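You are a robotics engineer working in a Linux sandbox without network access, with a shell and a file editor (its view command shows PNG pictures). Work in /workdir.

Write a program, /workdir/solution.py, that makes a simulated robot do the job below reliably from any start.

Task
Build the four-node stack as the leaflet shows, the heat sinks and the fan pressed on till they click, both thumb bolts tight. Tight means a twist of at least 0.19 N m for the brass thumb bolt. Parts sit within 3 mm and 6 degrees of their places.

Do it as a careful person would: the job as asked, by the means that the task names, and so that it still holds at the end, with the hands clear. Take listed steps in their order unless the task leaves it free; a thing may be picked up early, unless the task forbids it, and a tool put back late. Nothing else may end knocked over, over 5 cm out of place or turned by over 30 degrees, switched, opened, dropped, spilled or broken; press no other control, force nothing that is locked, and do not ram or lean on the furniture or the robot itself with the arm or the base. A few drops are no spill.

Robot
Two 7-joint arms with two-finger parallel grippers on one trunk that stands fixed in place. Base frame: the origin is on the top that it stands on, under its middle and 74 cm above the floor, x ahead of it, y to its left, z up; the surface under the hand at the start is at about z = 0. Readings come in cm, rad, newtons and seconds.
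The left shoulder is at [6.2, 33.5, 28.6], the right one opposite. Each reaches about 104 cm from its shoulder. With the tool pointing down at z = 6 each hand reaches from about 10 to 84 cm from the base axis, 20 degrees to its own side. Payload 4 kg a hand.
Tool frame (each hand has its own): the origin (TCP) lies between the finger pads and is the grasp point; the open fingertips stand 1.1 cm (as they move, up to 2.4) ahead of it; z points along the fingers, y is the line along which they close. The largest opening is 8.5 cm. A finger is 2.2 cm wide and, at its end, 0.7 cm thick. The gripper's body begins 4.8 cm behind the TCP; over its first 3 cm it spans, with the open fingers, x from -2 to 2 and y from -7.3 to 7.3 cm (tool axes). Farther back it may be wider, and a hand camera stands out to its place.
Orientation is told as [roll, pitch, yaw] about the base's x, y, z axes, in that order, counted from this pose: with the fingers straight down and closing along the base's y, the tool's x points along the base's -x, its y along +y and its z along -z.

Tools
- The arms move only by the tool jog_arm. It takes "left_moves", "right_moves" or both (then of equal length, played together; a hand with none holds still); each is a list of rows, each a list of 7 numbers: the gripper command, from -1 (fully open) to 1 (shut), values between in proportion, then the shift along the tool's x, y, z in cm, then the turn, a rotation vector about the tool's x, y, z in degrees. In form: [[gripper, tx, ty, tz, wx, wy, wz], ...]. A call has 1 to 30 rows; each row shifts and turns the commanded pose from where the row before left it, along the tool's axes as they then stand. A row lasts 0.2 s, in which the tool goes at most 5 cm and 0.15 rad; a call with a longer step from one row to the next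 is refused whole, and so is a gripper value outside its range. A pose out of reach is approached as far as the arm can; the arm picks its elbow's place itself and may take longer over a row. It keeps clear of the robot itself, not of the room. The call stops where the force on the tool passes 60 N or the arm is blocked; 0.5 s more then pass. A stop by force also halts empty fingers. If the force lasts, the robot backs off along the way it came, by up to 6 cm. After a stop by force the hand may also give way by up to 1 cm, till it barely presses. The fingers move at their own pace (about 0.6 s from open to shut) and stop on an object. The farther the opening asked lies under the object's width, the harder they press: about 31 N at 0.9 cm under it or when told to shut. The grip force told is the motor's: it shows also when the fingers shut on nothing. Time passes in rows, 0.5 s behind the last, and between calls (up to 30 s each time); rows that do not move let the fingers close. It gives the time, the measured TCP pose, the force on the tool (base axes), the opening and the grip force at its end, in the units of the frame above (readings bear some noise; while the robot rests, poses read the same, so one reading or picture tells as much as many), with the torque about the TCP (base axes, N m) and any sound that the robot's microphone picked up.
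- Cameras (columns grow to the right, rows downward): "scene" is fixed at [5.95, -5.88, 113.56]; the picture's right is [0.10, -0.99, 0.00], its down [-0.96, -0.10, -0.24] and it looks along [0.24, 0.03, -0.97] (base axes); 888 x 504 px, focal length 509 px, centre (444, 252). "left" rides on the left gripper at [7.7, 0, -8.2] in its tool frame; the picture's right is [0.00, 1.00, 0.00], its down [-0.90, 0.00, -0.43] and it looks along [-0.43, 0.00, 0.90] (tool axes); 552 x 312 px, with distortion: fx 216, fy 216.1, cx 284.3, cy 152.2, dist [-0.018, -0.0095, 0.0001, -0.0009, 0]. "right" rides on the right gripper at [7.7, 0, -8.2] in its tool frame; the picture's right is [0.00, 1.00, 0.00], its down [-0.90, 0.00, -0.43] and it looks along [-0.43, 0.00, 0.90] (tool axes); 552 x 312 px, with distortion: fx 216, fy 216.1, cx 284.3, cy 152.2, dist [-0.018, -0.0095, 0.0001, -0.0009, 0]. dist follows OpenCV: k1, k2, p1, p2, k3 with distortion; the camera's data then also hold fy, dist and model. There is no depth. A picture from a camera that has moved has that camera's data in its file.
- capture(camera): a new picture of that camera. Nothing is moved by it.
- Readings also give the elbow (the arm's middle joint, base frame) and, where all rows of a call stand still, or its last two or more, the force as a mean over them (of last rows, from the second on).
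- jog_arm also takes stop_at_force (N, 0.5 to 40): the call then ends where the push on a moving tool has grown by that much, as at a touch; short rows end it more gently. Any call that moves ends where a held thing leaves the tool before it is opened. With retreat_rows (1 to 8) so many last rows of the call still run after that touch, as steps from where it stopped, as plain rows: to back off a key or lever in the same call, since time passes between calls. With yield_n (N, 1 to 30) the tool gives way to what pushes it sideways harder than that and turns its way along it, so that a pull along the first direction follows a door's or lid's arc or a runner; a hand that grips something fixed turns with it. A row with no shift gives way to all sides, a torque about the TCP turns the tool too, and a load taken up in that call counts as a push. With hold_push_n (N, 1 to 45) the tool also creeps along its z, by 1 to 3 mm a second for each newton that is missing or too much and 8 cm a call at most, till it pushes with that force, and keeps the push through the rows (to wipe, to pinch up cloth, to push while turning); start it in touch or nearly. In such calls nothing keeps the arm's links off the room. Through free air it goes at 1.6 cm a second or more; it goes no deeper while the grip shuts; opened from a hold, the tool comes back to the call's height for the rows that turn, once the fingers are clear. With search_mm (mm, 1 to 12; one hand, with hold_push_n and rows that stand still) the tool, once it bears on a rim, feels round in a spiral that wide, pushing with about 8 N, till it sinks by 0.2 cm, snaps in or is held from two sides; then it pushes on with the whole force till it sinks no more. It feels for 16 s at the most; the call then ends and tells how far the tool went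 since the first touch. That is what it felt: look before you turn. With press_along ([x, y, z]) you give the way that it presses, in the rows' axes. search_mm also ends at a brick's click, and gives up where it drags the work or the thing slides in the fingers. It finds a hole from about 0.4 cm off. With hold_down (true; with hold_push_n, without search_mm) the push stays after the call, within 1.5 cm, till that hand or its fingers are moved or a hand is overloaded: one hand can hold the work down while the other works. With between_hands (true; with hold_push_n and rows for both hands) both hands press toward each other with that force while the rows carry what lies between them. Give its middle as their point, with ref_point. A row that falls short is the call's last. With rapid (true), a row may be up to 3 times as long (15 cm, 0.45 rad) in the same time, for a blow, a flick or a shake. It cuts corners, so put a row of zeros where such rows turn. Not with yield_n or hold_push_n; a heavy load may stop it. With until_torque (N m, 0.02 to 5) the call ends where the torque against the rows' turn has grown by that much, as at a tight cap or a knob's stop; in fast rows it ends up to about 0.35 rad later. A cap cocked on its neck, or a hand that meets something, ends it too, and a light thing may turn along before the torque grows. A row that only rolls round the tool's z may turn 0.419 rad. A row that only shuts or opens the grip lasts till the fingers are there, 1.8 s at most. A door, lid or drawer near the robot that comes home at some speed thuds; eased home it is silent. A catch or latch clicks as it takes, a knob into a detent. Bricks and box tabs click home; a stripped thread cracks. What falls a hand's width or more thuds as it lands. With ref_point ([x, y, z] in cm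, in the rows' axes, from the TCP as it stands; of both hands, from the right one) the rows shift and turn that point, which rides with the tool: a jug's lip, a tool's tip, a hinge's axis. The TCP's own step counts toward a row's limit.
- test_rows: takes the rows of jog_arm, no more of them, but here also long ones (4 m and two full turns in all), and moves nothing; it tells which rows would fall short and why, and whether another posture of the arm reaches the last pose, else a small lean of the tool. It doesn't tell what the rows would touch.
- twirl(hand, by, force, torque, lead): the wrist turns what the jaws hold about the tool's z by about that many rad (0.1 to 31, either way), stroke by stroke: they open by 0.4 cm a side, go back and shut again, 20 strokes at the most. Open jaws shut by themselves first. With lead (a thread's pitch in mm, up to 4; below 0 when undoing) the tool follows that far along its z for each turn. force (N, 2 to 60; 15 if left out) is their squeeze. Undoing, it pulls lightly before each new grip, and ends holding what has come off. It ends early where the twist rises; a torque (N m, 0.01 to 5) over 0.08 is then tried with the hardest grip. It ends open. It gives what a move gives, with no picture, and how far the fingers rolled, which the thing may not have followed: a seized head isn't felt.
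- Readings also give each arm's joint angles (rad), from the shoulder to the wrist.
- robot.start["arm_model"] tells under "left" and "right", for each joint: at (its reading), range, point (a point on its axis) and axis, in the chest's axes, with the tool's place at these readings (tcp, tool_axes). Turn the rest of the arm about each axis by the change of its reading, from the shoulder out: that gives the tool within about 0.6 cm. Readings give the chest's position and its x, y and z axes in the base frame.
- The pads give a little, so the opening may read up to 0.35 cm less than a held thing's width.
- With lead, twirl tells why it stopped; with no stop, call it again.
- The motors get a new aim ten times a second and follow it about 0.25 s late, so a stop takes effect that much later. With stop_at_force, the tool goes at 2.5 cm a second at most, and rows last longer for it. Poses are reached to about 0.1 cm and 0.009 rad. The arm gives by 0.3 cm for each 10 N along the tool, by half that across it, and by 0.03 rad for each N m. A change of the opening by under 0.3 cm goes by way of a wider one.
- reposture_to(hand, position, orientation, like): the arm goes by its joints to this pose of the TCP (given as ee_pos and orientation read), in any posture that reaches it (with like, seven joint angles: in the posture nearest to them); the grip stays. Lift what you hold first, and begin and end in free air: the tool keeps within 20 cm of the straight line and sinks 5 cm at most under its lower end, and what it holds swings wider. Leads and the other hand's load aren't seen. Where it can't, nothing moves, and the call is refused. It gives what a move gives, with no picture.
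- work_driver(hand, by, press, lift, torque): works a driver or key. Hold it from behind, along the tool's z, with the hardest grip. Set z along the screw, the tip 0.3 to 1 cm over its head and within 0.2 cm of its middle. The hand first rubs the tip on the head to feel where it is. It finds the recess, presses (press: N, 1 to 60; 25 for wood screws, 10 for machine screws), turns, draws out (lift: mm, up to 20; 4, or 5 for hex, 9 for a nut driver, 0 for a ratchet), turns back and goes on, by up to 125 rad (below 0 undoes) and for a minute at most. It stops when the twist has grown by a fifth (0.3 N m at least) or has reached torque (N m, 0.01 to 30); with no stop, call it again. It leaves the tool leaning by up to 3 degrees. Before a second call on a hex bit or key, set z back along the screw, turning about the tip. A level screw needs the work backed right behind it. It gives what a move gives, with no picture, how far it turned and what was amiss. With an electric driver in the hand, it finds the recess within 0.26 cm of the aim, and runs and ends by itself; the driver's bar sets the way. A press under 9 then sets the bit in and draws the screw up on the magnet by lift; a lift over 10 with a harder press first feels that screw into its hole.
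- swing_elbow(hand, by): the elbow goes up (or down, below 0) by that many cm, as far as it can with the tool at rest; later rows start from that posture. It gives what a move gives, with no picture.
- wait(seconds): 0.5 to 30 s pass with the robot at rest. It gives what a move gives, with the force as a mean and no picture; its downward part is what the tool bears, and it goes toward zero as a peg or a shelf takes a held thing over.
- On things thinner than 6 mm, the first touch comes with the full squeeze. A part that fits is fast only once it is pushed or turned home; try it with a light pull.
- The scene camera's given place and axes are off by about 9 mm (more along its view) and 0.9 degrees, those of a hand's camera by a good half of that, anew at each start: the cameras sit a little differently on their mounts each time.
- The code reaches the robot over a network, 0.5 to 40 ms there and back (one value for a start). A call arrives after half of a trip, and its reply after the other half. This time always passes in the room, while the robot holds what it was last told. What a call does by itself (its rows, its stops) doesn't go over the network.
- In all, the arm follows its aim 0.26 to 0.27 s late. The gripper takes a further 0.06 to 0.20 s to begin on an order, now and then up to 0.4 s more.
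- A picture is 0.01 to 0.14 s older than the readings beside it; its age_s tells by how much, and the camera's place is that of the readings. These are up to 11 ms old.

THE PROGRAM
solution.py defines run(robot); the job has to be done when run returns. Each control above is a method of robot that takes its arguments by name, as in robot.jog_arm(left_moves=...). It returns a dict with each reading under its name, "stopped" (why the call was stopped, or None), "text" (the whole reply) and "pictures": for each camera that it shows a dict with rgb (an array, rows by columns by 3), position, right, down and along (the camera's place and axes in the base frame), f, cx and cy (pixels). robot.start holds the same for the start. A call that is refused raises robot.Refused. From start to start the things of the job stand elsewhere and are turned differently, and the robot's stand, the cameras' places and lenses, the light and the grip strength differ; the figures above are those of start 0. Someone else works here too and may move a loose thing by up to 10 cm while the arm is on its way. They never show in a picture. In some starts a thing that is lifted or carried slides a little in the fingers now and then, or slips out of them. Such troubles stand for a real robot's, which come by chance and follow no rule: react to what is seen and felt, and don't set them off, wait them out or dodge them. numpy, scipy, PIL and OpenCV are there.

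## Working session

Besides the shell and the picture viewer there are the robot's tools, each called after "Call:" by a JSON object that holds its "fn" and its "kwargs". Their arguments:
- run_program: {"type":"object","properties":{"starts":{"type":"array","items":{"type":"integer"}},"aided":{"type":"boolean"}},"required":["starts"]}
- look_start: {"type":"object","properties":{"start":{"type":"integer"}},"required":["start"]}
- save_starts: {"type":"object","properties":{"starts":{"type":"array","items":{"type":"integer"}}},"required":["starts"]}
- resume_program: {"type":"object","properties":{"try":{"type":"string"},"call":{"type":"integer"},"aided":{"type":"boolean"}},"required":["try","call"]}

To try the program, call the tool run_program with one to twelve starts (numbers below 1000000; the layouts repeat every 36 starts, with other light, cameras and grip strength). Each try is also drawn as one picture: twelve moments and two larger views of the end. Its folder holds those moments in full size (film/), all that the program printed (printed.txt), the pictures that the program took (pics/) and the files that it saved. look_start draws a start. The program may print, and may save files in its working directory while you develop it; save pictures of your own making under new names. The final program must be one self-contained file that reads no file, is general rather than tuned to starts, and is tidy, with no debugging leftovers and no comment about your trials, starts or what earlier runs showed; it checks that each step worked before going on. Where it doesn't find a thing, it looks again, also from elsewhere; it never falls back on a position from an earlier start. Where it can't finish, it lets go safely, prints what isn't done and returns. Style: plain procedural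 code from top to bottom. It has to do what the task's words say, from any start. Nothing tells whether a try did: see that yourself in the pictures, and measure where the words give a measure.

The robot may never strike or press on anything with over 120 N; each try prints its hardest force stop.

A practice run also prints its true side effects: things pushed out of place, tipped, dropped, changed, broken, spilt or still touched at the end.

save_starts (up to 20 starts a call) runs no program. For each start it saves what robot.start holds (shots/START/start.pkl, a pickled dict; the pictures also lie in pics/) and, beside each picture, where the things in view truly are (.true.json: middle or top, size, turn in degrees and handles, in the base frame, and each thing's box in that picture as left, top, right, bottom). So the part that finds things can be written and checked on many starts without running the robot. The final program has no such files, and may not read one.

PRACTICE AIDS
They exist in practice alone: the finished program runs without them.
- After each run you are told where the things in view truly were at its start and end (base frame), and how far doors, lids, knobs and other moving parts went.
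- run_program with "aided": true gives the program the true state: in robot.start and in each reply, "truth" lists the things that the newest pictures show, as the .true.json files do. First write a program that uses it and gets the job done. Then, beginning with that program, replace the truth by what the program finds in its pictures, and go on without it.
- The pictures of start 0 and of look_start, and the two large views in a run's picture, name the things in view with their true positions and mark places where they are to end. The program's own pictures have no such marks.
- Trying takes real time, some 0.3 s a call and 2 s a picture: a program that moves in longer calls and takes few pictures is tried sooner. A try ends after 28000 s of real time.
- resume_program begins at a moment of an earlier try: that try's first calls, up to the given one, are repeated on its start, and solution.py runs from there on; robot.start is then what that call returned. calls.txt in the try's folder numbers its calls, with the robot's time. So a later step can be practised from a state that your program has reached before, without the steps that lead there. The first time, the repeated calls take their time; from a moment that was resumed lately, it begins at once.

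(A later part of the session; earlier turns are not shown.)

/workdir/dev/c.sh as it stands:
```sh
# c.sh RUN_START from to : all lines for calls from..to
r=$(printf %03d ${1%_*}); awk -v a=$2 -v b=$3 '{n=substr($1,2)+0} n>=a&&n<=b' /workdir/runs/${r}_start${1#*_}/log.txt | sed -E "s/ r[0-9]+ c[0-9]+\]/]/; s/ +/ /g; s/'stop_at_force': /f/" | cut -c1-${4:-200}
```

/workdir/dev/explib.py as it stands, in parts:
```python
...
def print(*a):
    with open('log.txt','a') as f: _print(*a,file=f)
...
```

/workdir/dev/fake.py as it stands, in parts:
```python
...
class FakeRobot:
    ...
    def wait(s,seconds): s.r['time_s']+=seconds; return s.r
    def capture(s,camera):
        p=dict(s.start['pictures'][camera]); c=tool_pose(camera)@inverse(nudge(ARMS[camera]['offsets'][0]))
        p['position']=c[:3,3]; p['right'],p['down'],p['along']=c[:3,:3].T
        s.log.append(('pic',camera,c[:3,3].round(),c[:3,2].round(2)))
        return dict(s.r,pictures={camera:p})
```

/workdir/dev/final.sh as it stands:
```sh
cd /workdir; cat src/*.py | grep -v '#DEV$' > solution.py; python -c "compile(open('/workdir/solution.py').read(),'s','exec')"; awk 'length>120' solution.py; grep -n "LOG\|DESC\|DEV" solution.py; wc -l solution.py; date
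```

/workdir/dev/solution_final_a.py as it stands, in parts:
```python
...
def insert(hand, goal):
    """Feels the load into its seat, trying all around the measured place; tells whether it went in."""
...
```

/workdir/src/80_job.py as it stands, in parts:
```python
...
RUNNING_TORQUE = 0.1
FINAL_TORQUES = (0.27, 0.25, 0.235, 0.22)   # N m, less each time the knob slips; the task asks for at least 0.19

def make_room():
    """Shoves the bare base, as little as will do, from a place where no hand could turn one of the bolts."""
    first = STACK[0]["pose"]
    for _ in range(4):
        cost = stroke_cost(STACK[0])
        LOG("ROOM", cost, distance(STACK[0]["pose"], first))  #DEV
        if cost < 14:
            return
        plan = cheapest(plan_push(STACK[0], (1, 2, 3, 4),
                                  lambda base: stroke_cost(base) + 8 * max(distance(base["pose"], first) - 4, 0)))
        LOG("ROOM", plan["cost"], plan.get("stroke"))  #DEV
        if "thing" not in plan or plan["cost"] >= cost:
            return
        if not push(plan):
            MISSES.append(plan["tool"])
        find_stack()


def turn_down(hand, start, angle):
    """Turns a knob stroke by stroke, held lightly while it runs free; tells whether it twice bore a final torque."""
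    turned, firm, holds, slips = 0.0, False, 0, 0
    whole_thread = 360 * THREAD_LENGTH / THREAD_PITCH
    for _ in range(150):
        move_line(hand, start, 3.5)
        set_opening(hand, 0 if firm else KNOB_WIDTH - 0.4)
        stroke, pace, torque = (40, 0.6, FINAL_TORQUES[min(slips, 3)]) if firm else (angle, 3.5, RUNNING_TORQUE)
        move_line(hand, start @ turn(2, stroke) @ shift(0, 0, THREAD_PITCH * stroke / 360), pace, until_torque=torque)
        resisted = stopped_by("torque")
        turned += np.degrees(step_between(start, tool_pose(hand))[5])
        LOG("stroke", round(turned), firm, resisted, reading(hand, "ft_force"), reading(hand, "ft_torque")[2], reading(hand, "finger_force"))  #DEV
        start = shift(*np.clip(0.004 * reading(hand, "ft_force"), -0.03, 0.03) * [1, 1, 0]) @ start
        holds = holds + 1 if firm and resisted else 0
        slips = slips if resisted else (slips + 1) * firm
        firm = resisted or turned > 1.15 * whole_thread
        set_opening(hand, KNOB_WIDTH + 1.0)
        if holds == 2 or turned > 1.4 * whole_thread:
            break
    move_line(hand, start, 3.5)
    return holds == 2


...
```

```bash
cd /workdir && python - <<'E'
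import sys; sys.path.insert(0,'dev'); from sub import *
sub('80_','for _ in range(4):\n        cost = stroke','for _ in range(6):\n        cost = stroke')
sub('80_','(1, 2, 3, 4),','(1.5, 2.25, 3, 4.5),')
sub('80_','first) - 4, 0)','first) - 4.5, 0)')
E
sh dev/c.sh 32_336 600 811 260 | grep "until_torque': 0.2" | cut -c1-170; sh dev/c.sh 32_336 798 811 150; tail -14 runs/032_start336/calls.txt | cut -c1-200; for d in runs/0{29,30,31,32}_*; do grep "stroke .* True " $d/log.txt | tail -1 | awk '{printf "%s ", $NF}'; done
```

```text
[706 1520s] . jog_a l [27.33 -9.29 16.58] [ -0.1 -0.1 -122.8] F [-0.5 -0.2 0.3] o 2.43 {'until_torque': 0.27} stopped in row 26 (left hand): the torque grew by the amount
[710 1534s] . jog_a l [27.33 -9.23 16.57] [ 0. 0.2 -129.3] F [ 0.2 0.2 -0.6] o 2.44 {'until_torque': 0.27}
[718 1551s] . jog_a l [27.31 -9.35 16.55] [ -0.2 -0.1 -100.2] F [-1. 0.9 -0.5] o 2.43 {'until_torque': 0.25} stopped in row 9 (left hand): the torque grew by the amount a
[722 1557s] . jog_a l [27.32 -9.27 16.55] [ -0.2 0. -100.8] F [-0.7 0.1 -0.2] o 2.43 {'until_torque': 0.25} stopped in row 9 (left hand): the torque grew by the amount as
[784 1704s] . jog_a l [ 18.58 -19.93 16.59] [ 0. 0.1 -139.2] F [-0.4 -0.2 0.4] o 2.44 {'until_torque': 0.27}
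[792 1721s] . jog_a l [ 18.6 -19.91 16.59] [ 0. 0. -139.6] F [-1. -1.1 0. ] o 2.49 {'until_torque': 0.25}
[800 1738s] . jog_a l [ 18.62 -19.85 16.53] [ 0.1 -0.2 -122.2] F [ 0.1 0.3 -0.3] o 2.47 {'until_torque': 0.235} stopped in row 18 (left hand): the torque grew by the amou
[804 1747s] . jog_a l [ 18.6 -19.88 16.54] [ 0. -0.1 -123.1] F [ 0.1 -0.5 -0.1] o 2.43 {'until_torque': 0.235} stopped in row 19 (left hand): the torque grew by the amoun
[798 1736s] . jog_a l [ 18.57 -19.88 16.5 ] [ 0.1 -0.1 -100.1] F [-0.4 0.1 0.2] o 3.36 
[799 1737s] . jog_a l [ 18.58 -19.88 16.52] [ 0.1 -0.1 -100.1] F [ 0.5 -1.1 -0.3] o 2.46 
[800 1738s] . jog_a l [ 18.62 -19.85 16.53] [ 0.1 -0.2 -122.2] F [ 0.1 0.3 -0.3] o 2.47 {'until_torque': 0.235} stopped in row 18 (left hand): the tor
[800 1744s] stroke 1831 True True [ 0.1 0.3 -0.3] -0.04 22.3
[801 1744s] . jog_a l [ 18.62 -19.85 16.52] [ 0. -0.2 -122.2] F [ 0. 0.3 -0.5] o 3.45 
[802 1745s] . jog_a l [ 18.58 -19.9 16.56] [ 0.1 -0.1 -99.5] F [ 0.1 0.5 -0.4] o 3.45 
[803 1746s] . jog_a l [ 18.56 -19.92 16.57] [ 0.2 -0.2 -100. ] F [0.4 0.7 1.2] o 2.46 
[804 1747s] . jog_a l [ 18.6 -19.88 16.54] [ 0. -0.1 -123.1] F [ 0.1 -0.5 -0.1] o 2.43 {'until_torque': 0.235} stopped in row 19 (left hand): the torq
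[804 1752s] stroke 1854 True True [ 0.1 -0.5 -0.1] -0.11 21.6
[805 1752s] . jog_a l [ 18.6 -19.87 16.53] [ 0. -0.1 -122.8] F [-0.9 0.4 0.1] o 3.46 
[806 1753s] . jog_a l [ 18.6 -19.84 16.57] [ 0. -0.1 -99.5] F [-0.9 0.1 0.8] o 3.46 
[807 1754s] . jog_a l [ 18.61 -19.86 20.54] [ 0. -0.2 -99.7] F [ 0.2 0. -0.3] o 3.46 
[809 1757s] view 121 left
[809 1757s] support roof 0.25 0.48 [ 0.38 -1.07 0. 0. -0. 0.54]
[809 1757s] knob (array([-0.34, -0.02, 0.11]), np.float64(0.43)) (array([-0.23, 0.4 , 3.1 ]), np.float64(0.23))
[810 1757s] . repos l [45.47 10.28 46.13] [ 4.6 -12.1 -54.9] F [-0.6 -0.4 0.5] o 3.46 dq=0.02 
[811 1760s] . repos l [30.23 40.34 63.27] [ 11.3 -22.9 -10.4] F [-0.6 0.2 0.7] o 3.46 dq=0.02 
[811 1763s] RESULT []
[811 1763s] END
798 1737.3 s jog_arm
799 1738.4 s jog_arm
800 1743.7 s jog_arm
801 1744.6 s jog_arm
802 1745.8 s jog_arm
803 1746.7 s jog_arm
804 1752.0 s jog_arm
805 1753.2 s jog_arm
806 1754.3 s jog_arm
807 1755.8 s jog_arm
808 1756.9 s wait
809 1756.9 s capture
810 1760.0 s reposture_to
811 1762.9 s reposture_to
24.7 44.3 31.6 40.5 42.9 27.6 42.9 33.9 35.6 33.8 20.9 37.0 41.6 24.3 24.2 43.5 32.7 34.2 24.6 33.9 37.9 33.6 20.5 26.3 32.9 23.8 20.6 33.7 40.0 37.8 23.3 44.8 39.1 27.3 22.7 35.6 25.6 29.8 37.8 21.6 32.0 26.6 39.0 36.7 34.8 41.1 24.2 24.9 
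```

```bash
cd /workdir && cat > solution.py <<'E'
import numpy as np
def run(robot):
    def show(n, r):
        print(n, round(r['time_s'],1), 'yaw', round(np.degrees(r['left_orientation'][2]),1), 'T', r['left_ft_torque'][2], 'g', r['left_finger_force'], 'o', r['left_opening'], r['stopped'])
    def bolts():
        r = robot.capture(camera='left')
        print([(t['centre'], t['yaw']) for t in r['truth'] if 'bolt' in t['name']])
    def meanT(n=12):
        return round(np.mean([robot.wait(seconds=0.5)['left_ft_torque'][2] for _ in range(n)]), 3)
    g = 1 - 3.4/4.25
    bolts()
    print('open', meanT())
    show('shut', robot.jog_arm(left_moves=[[1,0,0,0,0,0,0]]))
    print('shut', meanT())
    for i in range(12):
        show('turn', robot.jog_arm(left_moves=[[1,0,0,0,0,0,1.4]]*2))
    print('held', meanT())
    show('open', robot.jog_arm(left_moves=[[g,0,0,0,0,0,0]]))
    bolts()
    show('back', robot.jog_arm(left_moves=[[g,0,0,0,0,0,-2.8]]*12))
    for t in (0.25, 0.3, 0.4):
        r = robot.twirl(hand='left', by=1.0, force=60, torque=t, lead=0.01)
        show('twirl', r); print(r['text'][:420])
        bolts()
E
```

```text
(no output)
```

Call:
{"fn": "resume_program", "kwargs": {"try": "032_start336", "call": 806, "aided": true}}

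```text
start 336: the program ran to its end; ended at 1839 s after 59 calls; force stops 0; side effects: none; picture: runs/033_start336/film.png
truly, at the start (base frame, cm): stack base middle [23.0, -14.6, 1.0], turned -89.0 degrees; blue deck middle [37.5, 17.8, 1.7], turned -91.0 degrees; node board middle [17.1, -28.9, 2.4], turned 103.0 degrees; silver drive middle [60.0, -42.4, 1.1], turned -155.0 degrees; green deck middle [14.8, 1.9, 1.7], turned -101.0 degrees; node board middle [15.6, -42.5, 2.0], turned -150.0 degrees; silver drive middle [42.0, -28.5, 1.6], turned 1.0 degrees; yellow deck middle [22.7, 17.0, 1.7], turned -93.0 degrees; node board middle [30.4, -28.0, 2.1], turned 23.0 degrees; silver drive middle [35.4, -37.9, 0.6], turned 94.0 degrees; red deck middle [33.8, 0.7, 1.7], turned -92.0 degrees; node board middle [38.3, -49.6, 2.0], turned -110.0 degrees; silver drive middle [58.3, -53.2, 1.1], turned 35.0 degrees; white roof middle [41.2, -14.6, 0.6], turned -94.0 degrees; black heat sink middle [61.3, -47.7, 0.7], turned -86.0 degrees; black heat sink middle [20.1, -53.1, 0.7], turned 96.0 degrees
truly, at the end (base frame, cm): stack base middle [22.9, -14.6, 1.0], turned -89.0 degrees; blue deck middle [22.9, -14.6, 3.1], turned -89.0 degrees; green deck middle [23.0, -14.6, 5.9], turned -89.0 degrees; yellow deck middle [22.9, -14.6, 8.7], turned -89.0 degrees; red deck middle [22.9, -14.6, 11.5], turned -89.0 degrees; white roof middle [22.9, -14.6, 13.1], turned -89.0 degrees; roof fan middle [22.9, -14.6, 13.9], turned -88.0 degrees; brass thumb bolt middle [27.3, -9.3, 8.1], turned -114.0 degrees; brass thumb bolt middle [18.6, -19.9, 8.1], turned -111.0 degrees; pink board rest middle [25.2, -38.5, 0.8], turned -90.0 degrees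; drive holder middle [42.0, -30.5, 0.7], turned -89.0 degrees; stack leaflet middle [58.4, -13.5, 13.3], turned -89.0 degrees; bolt holder middle [48.6, -47.1, 2.3], turned -93.0 degrees
[]
open 0.005
shut 1767.7 yaw -99.7 T -0.05 g 22.2 o 2.5 None
shut 0.049
turn 1781.0 yaw -102.0 T 0.16 g 22.3 o 2.5 None
turn 1781.9 yaw -104.8 T 0.15 g 21.6 o 2.5 None
turn 1782.8 yaw -107.8 T 0.16 g 21.9 o 2.5 None
turn 1783.8 yaw -110.7 T 0.07 g 21.6 o 2.5 None
turn 1784.7 yaw -113.1 T 0.08 g 21.4 o 2.5 None
turn 1785.7 yaw -116.4 T 0.01 g 22.0 o 2.44 None
turn 1786.6 yaw -119.1 T 0.03 g 21.5 o 2.44 None
turn 1787.5 yaw -121.7 T 0.2 g 21.1 o 2.4 None
turn 1788.5 yaw -124.4 T 0.16 g 21.5 o 2.45 None
turn 1789.4 yaw -127.0 T 0.31 g 21.9 o 2.45 None
turn 1790.4 yaw -130.2 T 0.22 g 21.6 o 2.48 None
turn 1791.3 yaw -132.7 T 0.17 g 22.3 o 2.48 None
held 0.072
open 1804.7 yaw -133.3 T 0.0 g 0.0 o 3.4 None
[]
back 1807.8 yaw -99.7 T -0.02 g 0.1 o 3.4 None
twirl 1814.8 yaw -157.1 T -0.01 g 0.0 o 3.77 None
time_s: 1814.8
left_ee_pos: [18.6, -19.9, 16.53]
left_orientation: [0.0, -0.002, -2.742]
left_ft_force: [-0.4, -0.8, -0.6]
left_mean force: [0.06, 0.04, -0.07]
left_ft_torque: [0.0, -0.01, -0.01]
left_opening: 3.77
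left_finger_force: 0.0
left_joint angles: [1.293, 0.675, -0.072, 1.358, 0.049, 1.108, -1.77]
left_elbow: [13.55, 7.92, 61.5]
right_ee_pos: [30.27, -40.37, 63.27]
right_orientation: [-0.08, 0.433, 2.66]
rig
[]
twirl 1830.9 yaw 144.7 T -0.01 g 0.2 o 3.77 None
time_s: 1830.9
left_ee_pos: [18.55, -19.94, 16.52]
left_orientation: [-0.002, -0.005, 2.525]
left_ft_force: [0.2, -0.5, -0.8]
left_mean force: [-0.2, 0.07, 0.0]
left_ft_torque: [0.0, -0.05, -0.01]
left_opening: 3.77
left_finger_force: 0.2
left_joint angles: [1.203, 0.695, -0.237, 1.344, 0.166, 1.127, -0.843]
left_elbow: [16.37, 8.28, 61.23]
right_ee_pos: [30.27, -40.37, 63.27]
right_orientation: [-0.08, 0.433, 2.66]

[]
twirl 1838.5 yaw 87.7 T 0.01 g 0.1 o 3.77 None
time_s: 1838.5
left_ee_pos: [18.55, -19.95, 16.53]
left_orientation: [0.002, -0.002, 1.531]
left_ft_force: [0.3, -0.3, -0.3]
left_mean force: [0.03, -0.01, 0.17]
left_ft_torque: [0.03, 0.0, 0.01]
left_opening: 3.77
left_finger_force: 0.1
left_joint angles: [1.096, 0.723, -0.44, 1.342, 0.312, 1.147, 0.044]
left_elbow: [19.11, 8.55, 60.3]
right_ee_pos: [30.27, -40.37, 63.27]
right_orientation: [-0.08, 0.433, 2.66]
righ
[]
```

```bash
cd /workdir && cat > solution.py <<'E'
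import numpy as np
def run(robot):
    g = 1 - 3.4/4.25
    def J(rows, **k): return robot.jog_arm(left_moves=rows, **k)
    def yaw(r): return round(np.degrees(r['left_orientation'][2]),1)
    def bolts(tag):
        J([[g,0,0,-2,0,0,0]]*2)
        r = robot.capture(camera='left')
        print(tag, [(t['yaw']) for t in r['truth'] if 'thumb' in t['name'] and t['centre'][0]<22])
        J([[g,0,0,1,0,0,0]]*4)
    def home(r):
        d = yaw(r)+99.5
        n = int(abs(d)/8)+1
        return J([[g,0,0,0,0,0,d/n]]*n)
    bolts('start')
    for t in (0.02,0.04,0.06,0.08):
        r = J([[g,0,0,0,0,0,1.4]]*29, until_torque=t); print('free', t, yaw(r), r['stopped']); home(r)
    J([[1,0,0,0,0,0,0]])
    out=[]
    for i in range(20):
        r = J([[1,0,0,0,0,0,-2]]*2); out.append(r['left_ft_torque'][2])
    print('undo', out, yaw(r))
    home(J([[g,0,0,0,0,0,0]])); bolts('undone')
    for k in range(9):
        J([[1,0,0,0,0,0,0]]); out=[]
        for i in range(8):
            r = J([[1,0,0,0,0,0,1.5]]); out.append(r['left_ft_torque'][2])
        print('do', out, round(np.mean(out[2:]),3), yaw(r))
        J([[g,0,0,0,0,0,0]]); bolts('bolt')
E
```

```text
(no output)
```

Call:
{"fn": "resume_program", "kwargs": {"try": "032_start336", "call": 806, "aided": true}}

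```text
start 336: the program ran to its end; ended at 1910 s after 154 calls; force stops 0; side effects: none; picture: runs/034_start336/film.png
truly, at the start (base frame, cm): stack base middle [23.0, -14.6, 1.0], turned -89.0 degrees; blue deck middle [37.5, 17.8, 1.7], turned -91.0 degrees; node board middle [17.1, -28.9, 2.4], turned 103.0 degrees; silver drive middle [60.0, -42.4, 1.1], turned -155.0 degrees; green deck middle [14.8, 1.9, 1.7], turned -101.0 degrees; node board middle [15.6, -42.5, 2.0], turned -150.0 degrees; silver drive middle [42.0, -28.5, 1.6], turned 1.0 degrees; yellow deck middle [22.7, 17.0, 1.7], turned -93.0 degrees; node board middle [30.4, -28.0, 2.1], turned 23.0 degrees; silver drive middle [35.4, -37.9, 0.6], turned 94.0 degrees; red deck middle [33.8, 0.7, 1.7], turned -92.0 degrees; node board middle [38.3, -49.6, 2.0], turned -110.0 degrees; silver drive middle [58.3, -53.2, 1.1], turned 35.0 degrees; white roof middle [41.2, -14.6, 0.6], turned -94.0 degrees; black heat sink middle [61.3, -47.7, 0.7], turned -86.0 degrees; black heat sink middle [20.1, -53.1, 0.7], turned 96.0 degrees
truly, at the end (base frame, cm): stack base middle [22.9, -14.7, 1.0], turned -90.0 degrees; blue deck middle [22.9, -14.7, 3.1], turned -89.0 degrees; green deck middle [22.9, -14.7, 5.9], turned -89.0 degrees; yellow deck middle [22.9, -14.6, 8.7], turned -89.0 degrees; red deck middle [22.9, -14.6, 11.5], turned -89.0 degrees; white roof middle [22.9, -14.6, 13.1], turned -89.0 degrees; black heat sink middle [21.2, -13.5, 11.6], turned 92.0 degrees; roof fan middle [22.9, -14.6, 13.9], turned -88.0 degrees; brass thumb bolt middle [27.3, -9.4, 8.1], turned -114.0 degrees; brass thumb bolt middle [18.5, -19.9, 8.1], turned -109.0 degrees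; pink board rest middle [25.2, -38.5, 0.8], turned -90.0 degrees; drive holder middle [42.0, -30.5, 0.7], turned -89.0 degrees; stack leaflet middle [58.4, -13.5, 13.3], turned -89.0 degrees; bolt holder middle [48.6, -47.1, 2.3], turned -93.0 degrees
start [-106.0]
free 0.02 -140.2 None
free 0.04 -140.1 None
free 0.06 -140.3 None
free 0.08 -139.8 None
undo [-0.03, -0.14, -0.19, -0.24, -0.21, -0.09, -0.11, -0.11, 0.0, -0.02, -0.01, -0.05, -0.05, -0.02, 0.04, -0.05, 0.02, -0.03, -0.01, -0.06] -50.2
undone [-68.0]
do [0.04, -0.01, 0.05, 0.05, 0.09, 0.02, 0.09, 0.1] 0.067 -111.4
bolt [-79.0]
do [0.09, 0.09, 0.13, 0.11, 0.12, 0.09, 0.07, 0.02] 0.09 -123.6
bolt [-84.0]
do [0.05, 0.04, 0.14, 0.1, 0.13, 0.1, 0.14, 0.16] 0.128 -135.4
bolt [-90.0]
do [0.17, 0.13, 0.12, 0.17, 0.12, 0.17, 0.21, 0.2] 0.165 -147.3
bolt [-100.0]
do [0.26, 0.28, 0.26, 0.32, 0.21, 0.26, 0.15, 0.18] 0.23 -159.3
bolt [-105.0]
do [0.13, 0.16, 0.13, 0.16, 0.15, 0.16, 0.15, 0.11] 0.143 -171.5
bolt [-106.0]
do [0.1, 0.07, 0.04, 0.01, 0.09, 0.14, 0.18, 0.21] 0.112 176.9
bolt [-106.0]
do [0.19, 0.2, 0.18, 0.16, 0.2, 0.24, 0.13, 0.16] 0.178 164.6
bolt [-108.0]
do [0.19, 0.18, 0.15, 0.14, 0.12, 0.09, 0.1, 0.02] 0.103 152.4
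bolt [-109.0]
```

```bash
cd /workdir && for s in 341 347 355; do sh dev/c.sh 32_$s 500 811 260 | grep "until_torque': 0.2" | cut -c1-140; done; sh dev/c.sh 32_347 650 663 120
```

```text
[595 1205s] . jog_a l [ 26.24 -24.43 16.6 ] [ 0.3 0.2 -131.8] F [2.5 0.5 0.7] o 2.4 {'until_torque': 0.27} stopped in row 26 (left hand): th
[599 1219s] . jog_a l [ 26.26 -24.38 16.6 ] [ 0.1 -0.1 -111.9] F [ 1.4 -0.5 0. ] o 2.44 {'until_torque': 0.27} stopped in row 11 (left hand)
[714 1413s] . jog_a l [ 13.79 -18.5 16.58] [ 0.2 -0.3 -126.3] F [ 1. -0.8 1.3] o 2.4 {'until_torque': 0.27} stopped in row 22 (left hand): t
[718 1422s] . jog_a l [ 13.78 -18.58 16.55] [ -0.3 -0.1 -101. ] F [-0.2 -0.6 0.4] o 2.48 {'until_torque': 0.27} stopped in row 3 (left hand)
[586 1147s] . jog_a l [27.74 7.89 16.51] [ 0. -0.1 -116.7] F [-0.4 0.1 -0.2] o 2.4 {'until_torque': 0.27} stopped in row 29 (left hand): the
[590 1162s] . jog_a l [27.76 7.84 16.59] [ 0.1 0.1 -87. ] F [1.7 0.2 0.3] o 2.4 {'until_torque': 0.27} stopped in row 7 (left hand): the tor
[652 1304s] . jog_a l [23.92 -5.33 16.52] [ -0.1 -0.2 -122.6] F [-1.7 1.7 0.6] o 2.41 {'until_torque': 0.27} stopped in row 26 (left hand): 
[656 1316s] . jog_a l [23.92 -5.43 16.48] [ -0.1 -0.1 -92.9] F [ 0.1 -0.6 0.7] o 2.39 {'until_torque': 0.27} stopped in row 4 (left hand): t
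[599 1298s] . jog_a l [31.3 4.51 16.57] [ 0. -0.2 -99.9] F [ 0.3 -1.4 -0.3] o 2.43 {'until_torque': 0.27} stopped in row 17 (left hand): the
[603 1308s] . jog_a l [31.31 4.51 16.55] [ 0.2 -0.2 -85.3] F [ 1.3 -0.2 -0.6] o 2.5 {'until_torque': 0.27} stopped in row 6 (left hand): the
[665 1451s] . jog_a l [22.86 -6.46 16.5 ] [ -0.1 -0.1 -118.1] F [-0.1 0.7 0.4] o 2.44 {'until_torque': 0.27} stopped in row 23 (left hand): 
[669 1464s] . jog_a l [22.87 -6.47 16.44] [ 0. -0.2 -93.9] F [-0.1 -0.3 0.3] o 2.45 {'until_torque': 0.27} stopped in row 5 (left hand): the
[650 1301s] . jog_a l [23.99 -5.33 16.51] [ 0.1 -0.1 -89.7] F [0.4 0.6 0.2] o 3.46 
[651 1303s] . jog_a l [23.93 -5.33 16.53] [ 0.1 -0.1 -89.7] F [-2.2 -0.1 0.4] o 2.48 
[652 1304s] . jog_a l [23.92 -5.33 16.52] [ -0.1 -0.2 -122.6] F [-1.7 1.7 0.6] o 2.41 {'until_torque': 0.27} stopped in 
[652 1313s] stroke 1725 True True [-1.7 1.7 0.6] -0.1 38.7
[653 1313s] . jog_a l [23.92 -5.34 16.52] [ -0.1 -0.2 -122.6] F [-0.7 0. -0.3] o 3.42 
[654 1314s] . jog_a l [24.04 -5.4 16.51] [ 0.3 0.1 -89.5] F [ 0.6 -0.4 -0.8] o 3.42 
[655 1316s] . jog_a l [23.93 -5.42 16.48] [ -0.2 -0.2 -89.5] F [-1.3 0. 0.5] o 2.41 
[656 1316s] . jog_a l [23.92 -5.43 16.48] [ -0.1 -0.1 -92.9] F [ 0.1 -0.6 0.7] o 2.39 {'until_torque': 0.27} stopped in 
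[656 1318s] stroke 1728 True True [ 0.1 -0.6 0.7] -0.02 39.0
[657 1318s] . jog_a l [23.92 -5.43 16.48] [ -0.1 -0.1 -92.4] F [-0.1 0.9 0. ] o 3.38 
[658 1319s] . jog_a l [23.99 -5.35 16.48] [ -0.1 -0.1 -89.8] F [ 0.3 1. -0.1] o 3.38 
[659 1320s] . jog_a l [23.91 -5.17 20.6 ] [ 0. -0.1 -89.9] F [-0.4 -0.6 0.2] o 3.38 
[661 1322s] view 88 left
[661 1322s] support roof 0.27 0.5 [-0.17 -1.56 0. 0. -0. -0.13]
[661 1322s] knob (array([-0.58, -0.24, 0.82]), np.float64(0.36)) (array([-0.5 , 0.07, 4.22]), np.float64(0.25))
[662 1322s] . repos l [42.97 16.27 43.86] [ 4.3 -11.6 -52.2] F [ 1.4 -0.2 -1.3] o 3.38 dq=0.04 
[663 1325s] . repos l [30.24 40.39 63.26] [ 12.8 -21.9 -14.8] F [0.1 0.6 0.2] o 3.38 dq=0.01 
[663 1328s] RESULT []
[663 1328s] END
```

```bash
cd /workdir && cat > solution.py <<'E'
import numpy as np
def run(robot):
    g = 1 - 3.4/4.25
    def J(rows, **k): return robot.jog_arm(left_moves=rows, **k)
    def yaw(r): return round(np.degrees(r['left_orientation'][2]),1)
    def bolt():
        J([[g,0,0,-2,0,0,0]]*2)
        r = robot.capture(camera='left')
        J([[g,0,0,1,0,0,0]]*4)
        return [t['yaw'] for t in r['truth'] if 'thumb' in t['name'] and t['centre'][1]<0]
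    def home(phase=0):
        d = yaw(J([[g,0,0,0,0,0,0]]))+89.8+phase
        n = int(abs(d)/8)+1
        return J([[g,0,0,0,0,0,d/n]]*n)
    def undo(a):
        home(a); J([[1,0,0,0,0,0,0]]); J([[1,0,0,0,0,0,-a/10]]*10)
    print('start', bolt())
    undo(70); home(); print('undone', bolt())
    for k in range(8):
        J([[1,0,0,0,0,0,0]]); out=[]
        for i in range(8):
            r = J([[1,0,0,0,0,0,1.4]]); out.append(r['left_ft_torque'][2])
        J([[g,0,0,0,0,0,0]])
        print('do', out, round(np.mean(out[2:]),3), yaw(r), bolt())
    for variant in 'AB':
        for phase in (0,6,12,18,24):
            undo(20); home(phase); b = bolt()
            if variant == 'A':
                t = J([[1,0,0,0,0,0,0]])['left_ft_torque'][2]; r = J([[1,0,0,0,0,0,1.38]]*29, until_torque=0.27)
            else:
                t = None; r = J([[1,0,0,0,0,0,0]]+[[1,0,0,0,0,0,1.38]]*29, until_torque=0.27)
            J([[g,0,0,0,0,0,0]])
            print(variant, phase, b, t, yaw(r), (r['stopped'] or '')[:18], bolt())
    for k in range(3):
        home(); J([[1,0,0,0,0,0,0]]); out=[]
        for i in range(10):
            r = J([[1,0,0,0,0,0,2]]*2); out.append(r['left_ft_torque'][2])
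            if 'heard' in r['text']: print(r['text'].partition('heard')[2][:40])
        J([[g,0,0,0,0,0,0]])
        print('max', out, bolt())
E
```

```text
(no output)
```

Call:
{"fn": "resume_program", "kwargs": {"try": "032_start347", "call": 658, "aided": true}}

```text
start 347: the program ran to its end; ended at 1661 s after 312 calls; force stops 0; side effects: none; picture: runs/035_start347/film.png
truly, at the start (base frame, cm): stack base middle [25.8, 1.3, 1.0], turned -66.0 degrees; blue deck middle [44.8, 31.2, 1.7], turned -67.0 degrees; node board middle [17.1, -16.2, 1.2], turned -69.0 degrees; silver drive middle [66.2, -27.9, 1.1], turned 0.0 degrees; green deck middle [19.0, 17.8, 1.7], turned 4.0 degrees; node board middle [16.1, -32.5, 1.8], turned 101.0 degrees; silver drive middle [52.9, -18.6, 1.1], turned 94.0 degrees; yellow deck middle [20.8, 34.7, 1.7], turned -81.0 degrees; node board middle [30.1, -18.6, 2.4], turned -29.0 degrees; silver drive middle [62.4, -39.6, 1.1], turned -155.0 degrees; red deck middle [45.1, 15.0, 1.7], turned -100.0 degrees; node board middle [35.6, -33.2, 2.1], turned -96.0 degrees; silver drive middle [46.1, -32.9, 1.1], turned 48.0 degrees; white roof middle [46.1, -0.1, 0.6], turned -84.0 degrees; black heat sink middle [59.9, -33.3, 0.7], turned 126.0 degrees; black heat sink middle [50.9, -39.8, 0.7], turned -1.0 degrees
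truly, at the end (base frame, cm): stack base middle [25.8, 0.9, 1.0], turned -65.0 degrees; blue deck middle [25.8, 1.0, 3.1], turned -65.0 degrees; green deck middle [25.9, 1.0, 5.9], turned -65.0 degrees; node board middle [24.4, 0.3, 11.4], turned -65.0 degrees; yellow deck middle [25.9, 1.0, 8.7], turned -65.0 degrees; red deck middle [25.9, 1.0, 11.5], turned -65.0 degrees; white roof middle [25.9, 1.0, 13.1], turned -65.0 degrees; black heat sink middle [23.8, 1.4, 11.6], turned -65.0 degrees; roof fan middle [25.9, 1.0, 13.9], turned -65.0 degrees; brass thumb bolt middle [27.6, 7.6, 8.1], turned -71.0 degrees; brass thumb bolt middle [24.0, -5.7, 8.1], turned -108.0 degrees; pink board rest middle [27.5, -25.0, 0.8], turned -95.0 degrees; drive holder middle [46.2, -16.5, 0.7], turned -90.0 degrees; bolt holder middle [52.4, -30.4, 2.3], turned -93.0 degrees; stack leaflet middle [65.0, -2.4, 13.3], turned -90.0 degrees
start []
undone []
do [-0.01, 0.02, 0.04, 0.0, 0.0, -0.06, 0.06, -0.03] 0.002 -101.3 []
do [0.02, 0.07, 0.02, -0.01, 0.02, -0.02, 0.03, 0.13] 0.028 -112.2 []
do [0.07, 0.07, 0.08, 0.07, 0.09, 0.08, 0.09, 0.0] 0.068 -123.6 []
do [0.08, 0.06, 0.11, 0.1, 0.1, 0.11, 0.07, 0.07] 0.093 -134.4 []
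do [0.12, 0.06, 0.07, 0.15, 0.06, 0.07, 0.13, 0.14] 0.103 -145.4 []
do [0.21, 0.15, 0.21, -0.03, 0.13, 0.26, 0.08, 0.18] 0.138 -156.6 []
do [0.27, 0.3, 0.31, 0.33, 0.22, 0.25, 0.22, 0.27] 0.267 -167.6 []
do [0.28, 0.37, 0.4, 0.36, 0.41, 0.4, 0.38, 0.44] 0.398 -178.7 []
A 0 [] 0.04 -102.9 stopped in row 11  []
A 6 [] -0.07 -99.6 stopped in row 4 ( []
A 12 [] 0.05 -129.2 stopped in row 21  []
A 18 [] 0.06 -123.1 stopped in row 13  []
A 24 [] 0.05 -137.5 stopped in row 19  []
B 0 [] None -94.7 stopped in row 6 ( []
B 6 [] None -121.2 stopped in row 22  []
B 12 [] None -122.9 stopped in row 18  []
B 18 [] None -126.5 stopped in row 16  []
B 24 [] None -131.8 stopped in row 17  []
max [0.22, 0.2, 0.27, 0.35, 0.36, 0.35, 0.35, 0.41, 0.31, 0.33] []
max [0.36, 0.27, 0.29, 0.22, 0.17, 0.09, 0.23, 0.42, 0.4, 0.41] []
max [0.34, 0.39, 0.32, 0.33, 0.28, 0.09, 0.1, 0.24, 0.42, 0.42] []
```

```bash
cd /workdir && python - <<'E'
import sys; sys.path.insert(0,'dev'); from sub import *
sub('80_','(0.27, 0.25, 0.235, 0.22)','(0.3, 0.27, 0.245, 0.225, 0.21)')
sub('80_','min(slips, 3)','min(slips, 4)')
E
sh dev/final.sh; cp solution.py dev/solution_final_b.py; python -m pyflakes solution.py 2>&1 | head; grep -n "open(\|pickle\|truth\|print(" solution.py
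```

```text
2391 solution.py
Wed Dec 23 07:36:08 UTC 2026
python3.13: No module named pyflakes
2386:        print("Could not go on:", repr(error))
2391:    print("Not done: " + ", ".join(undone) if undone else "The stack is built and both bolts are tight.")
```

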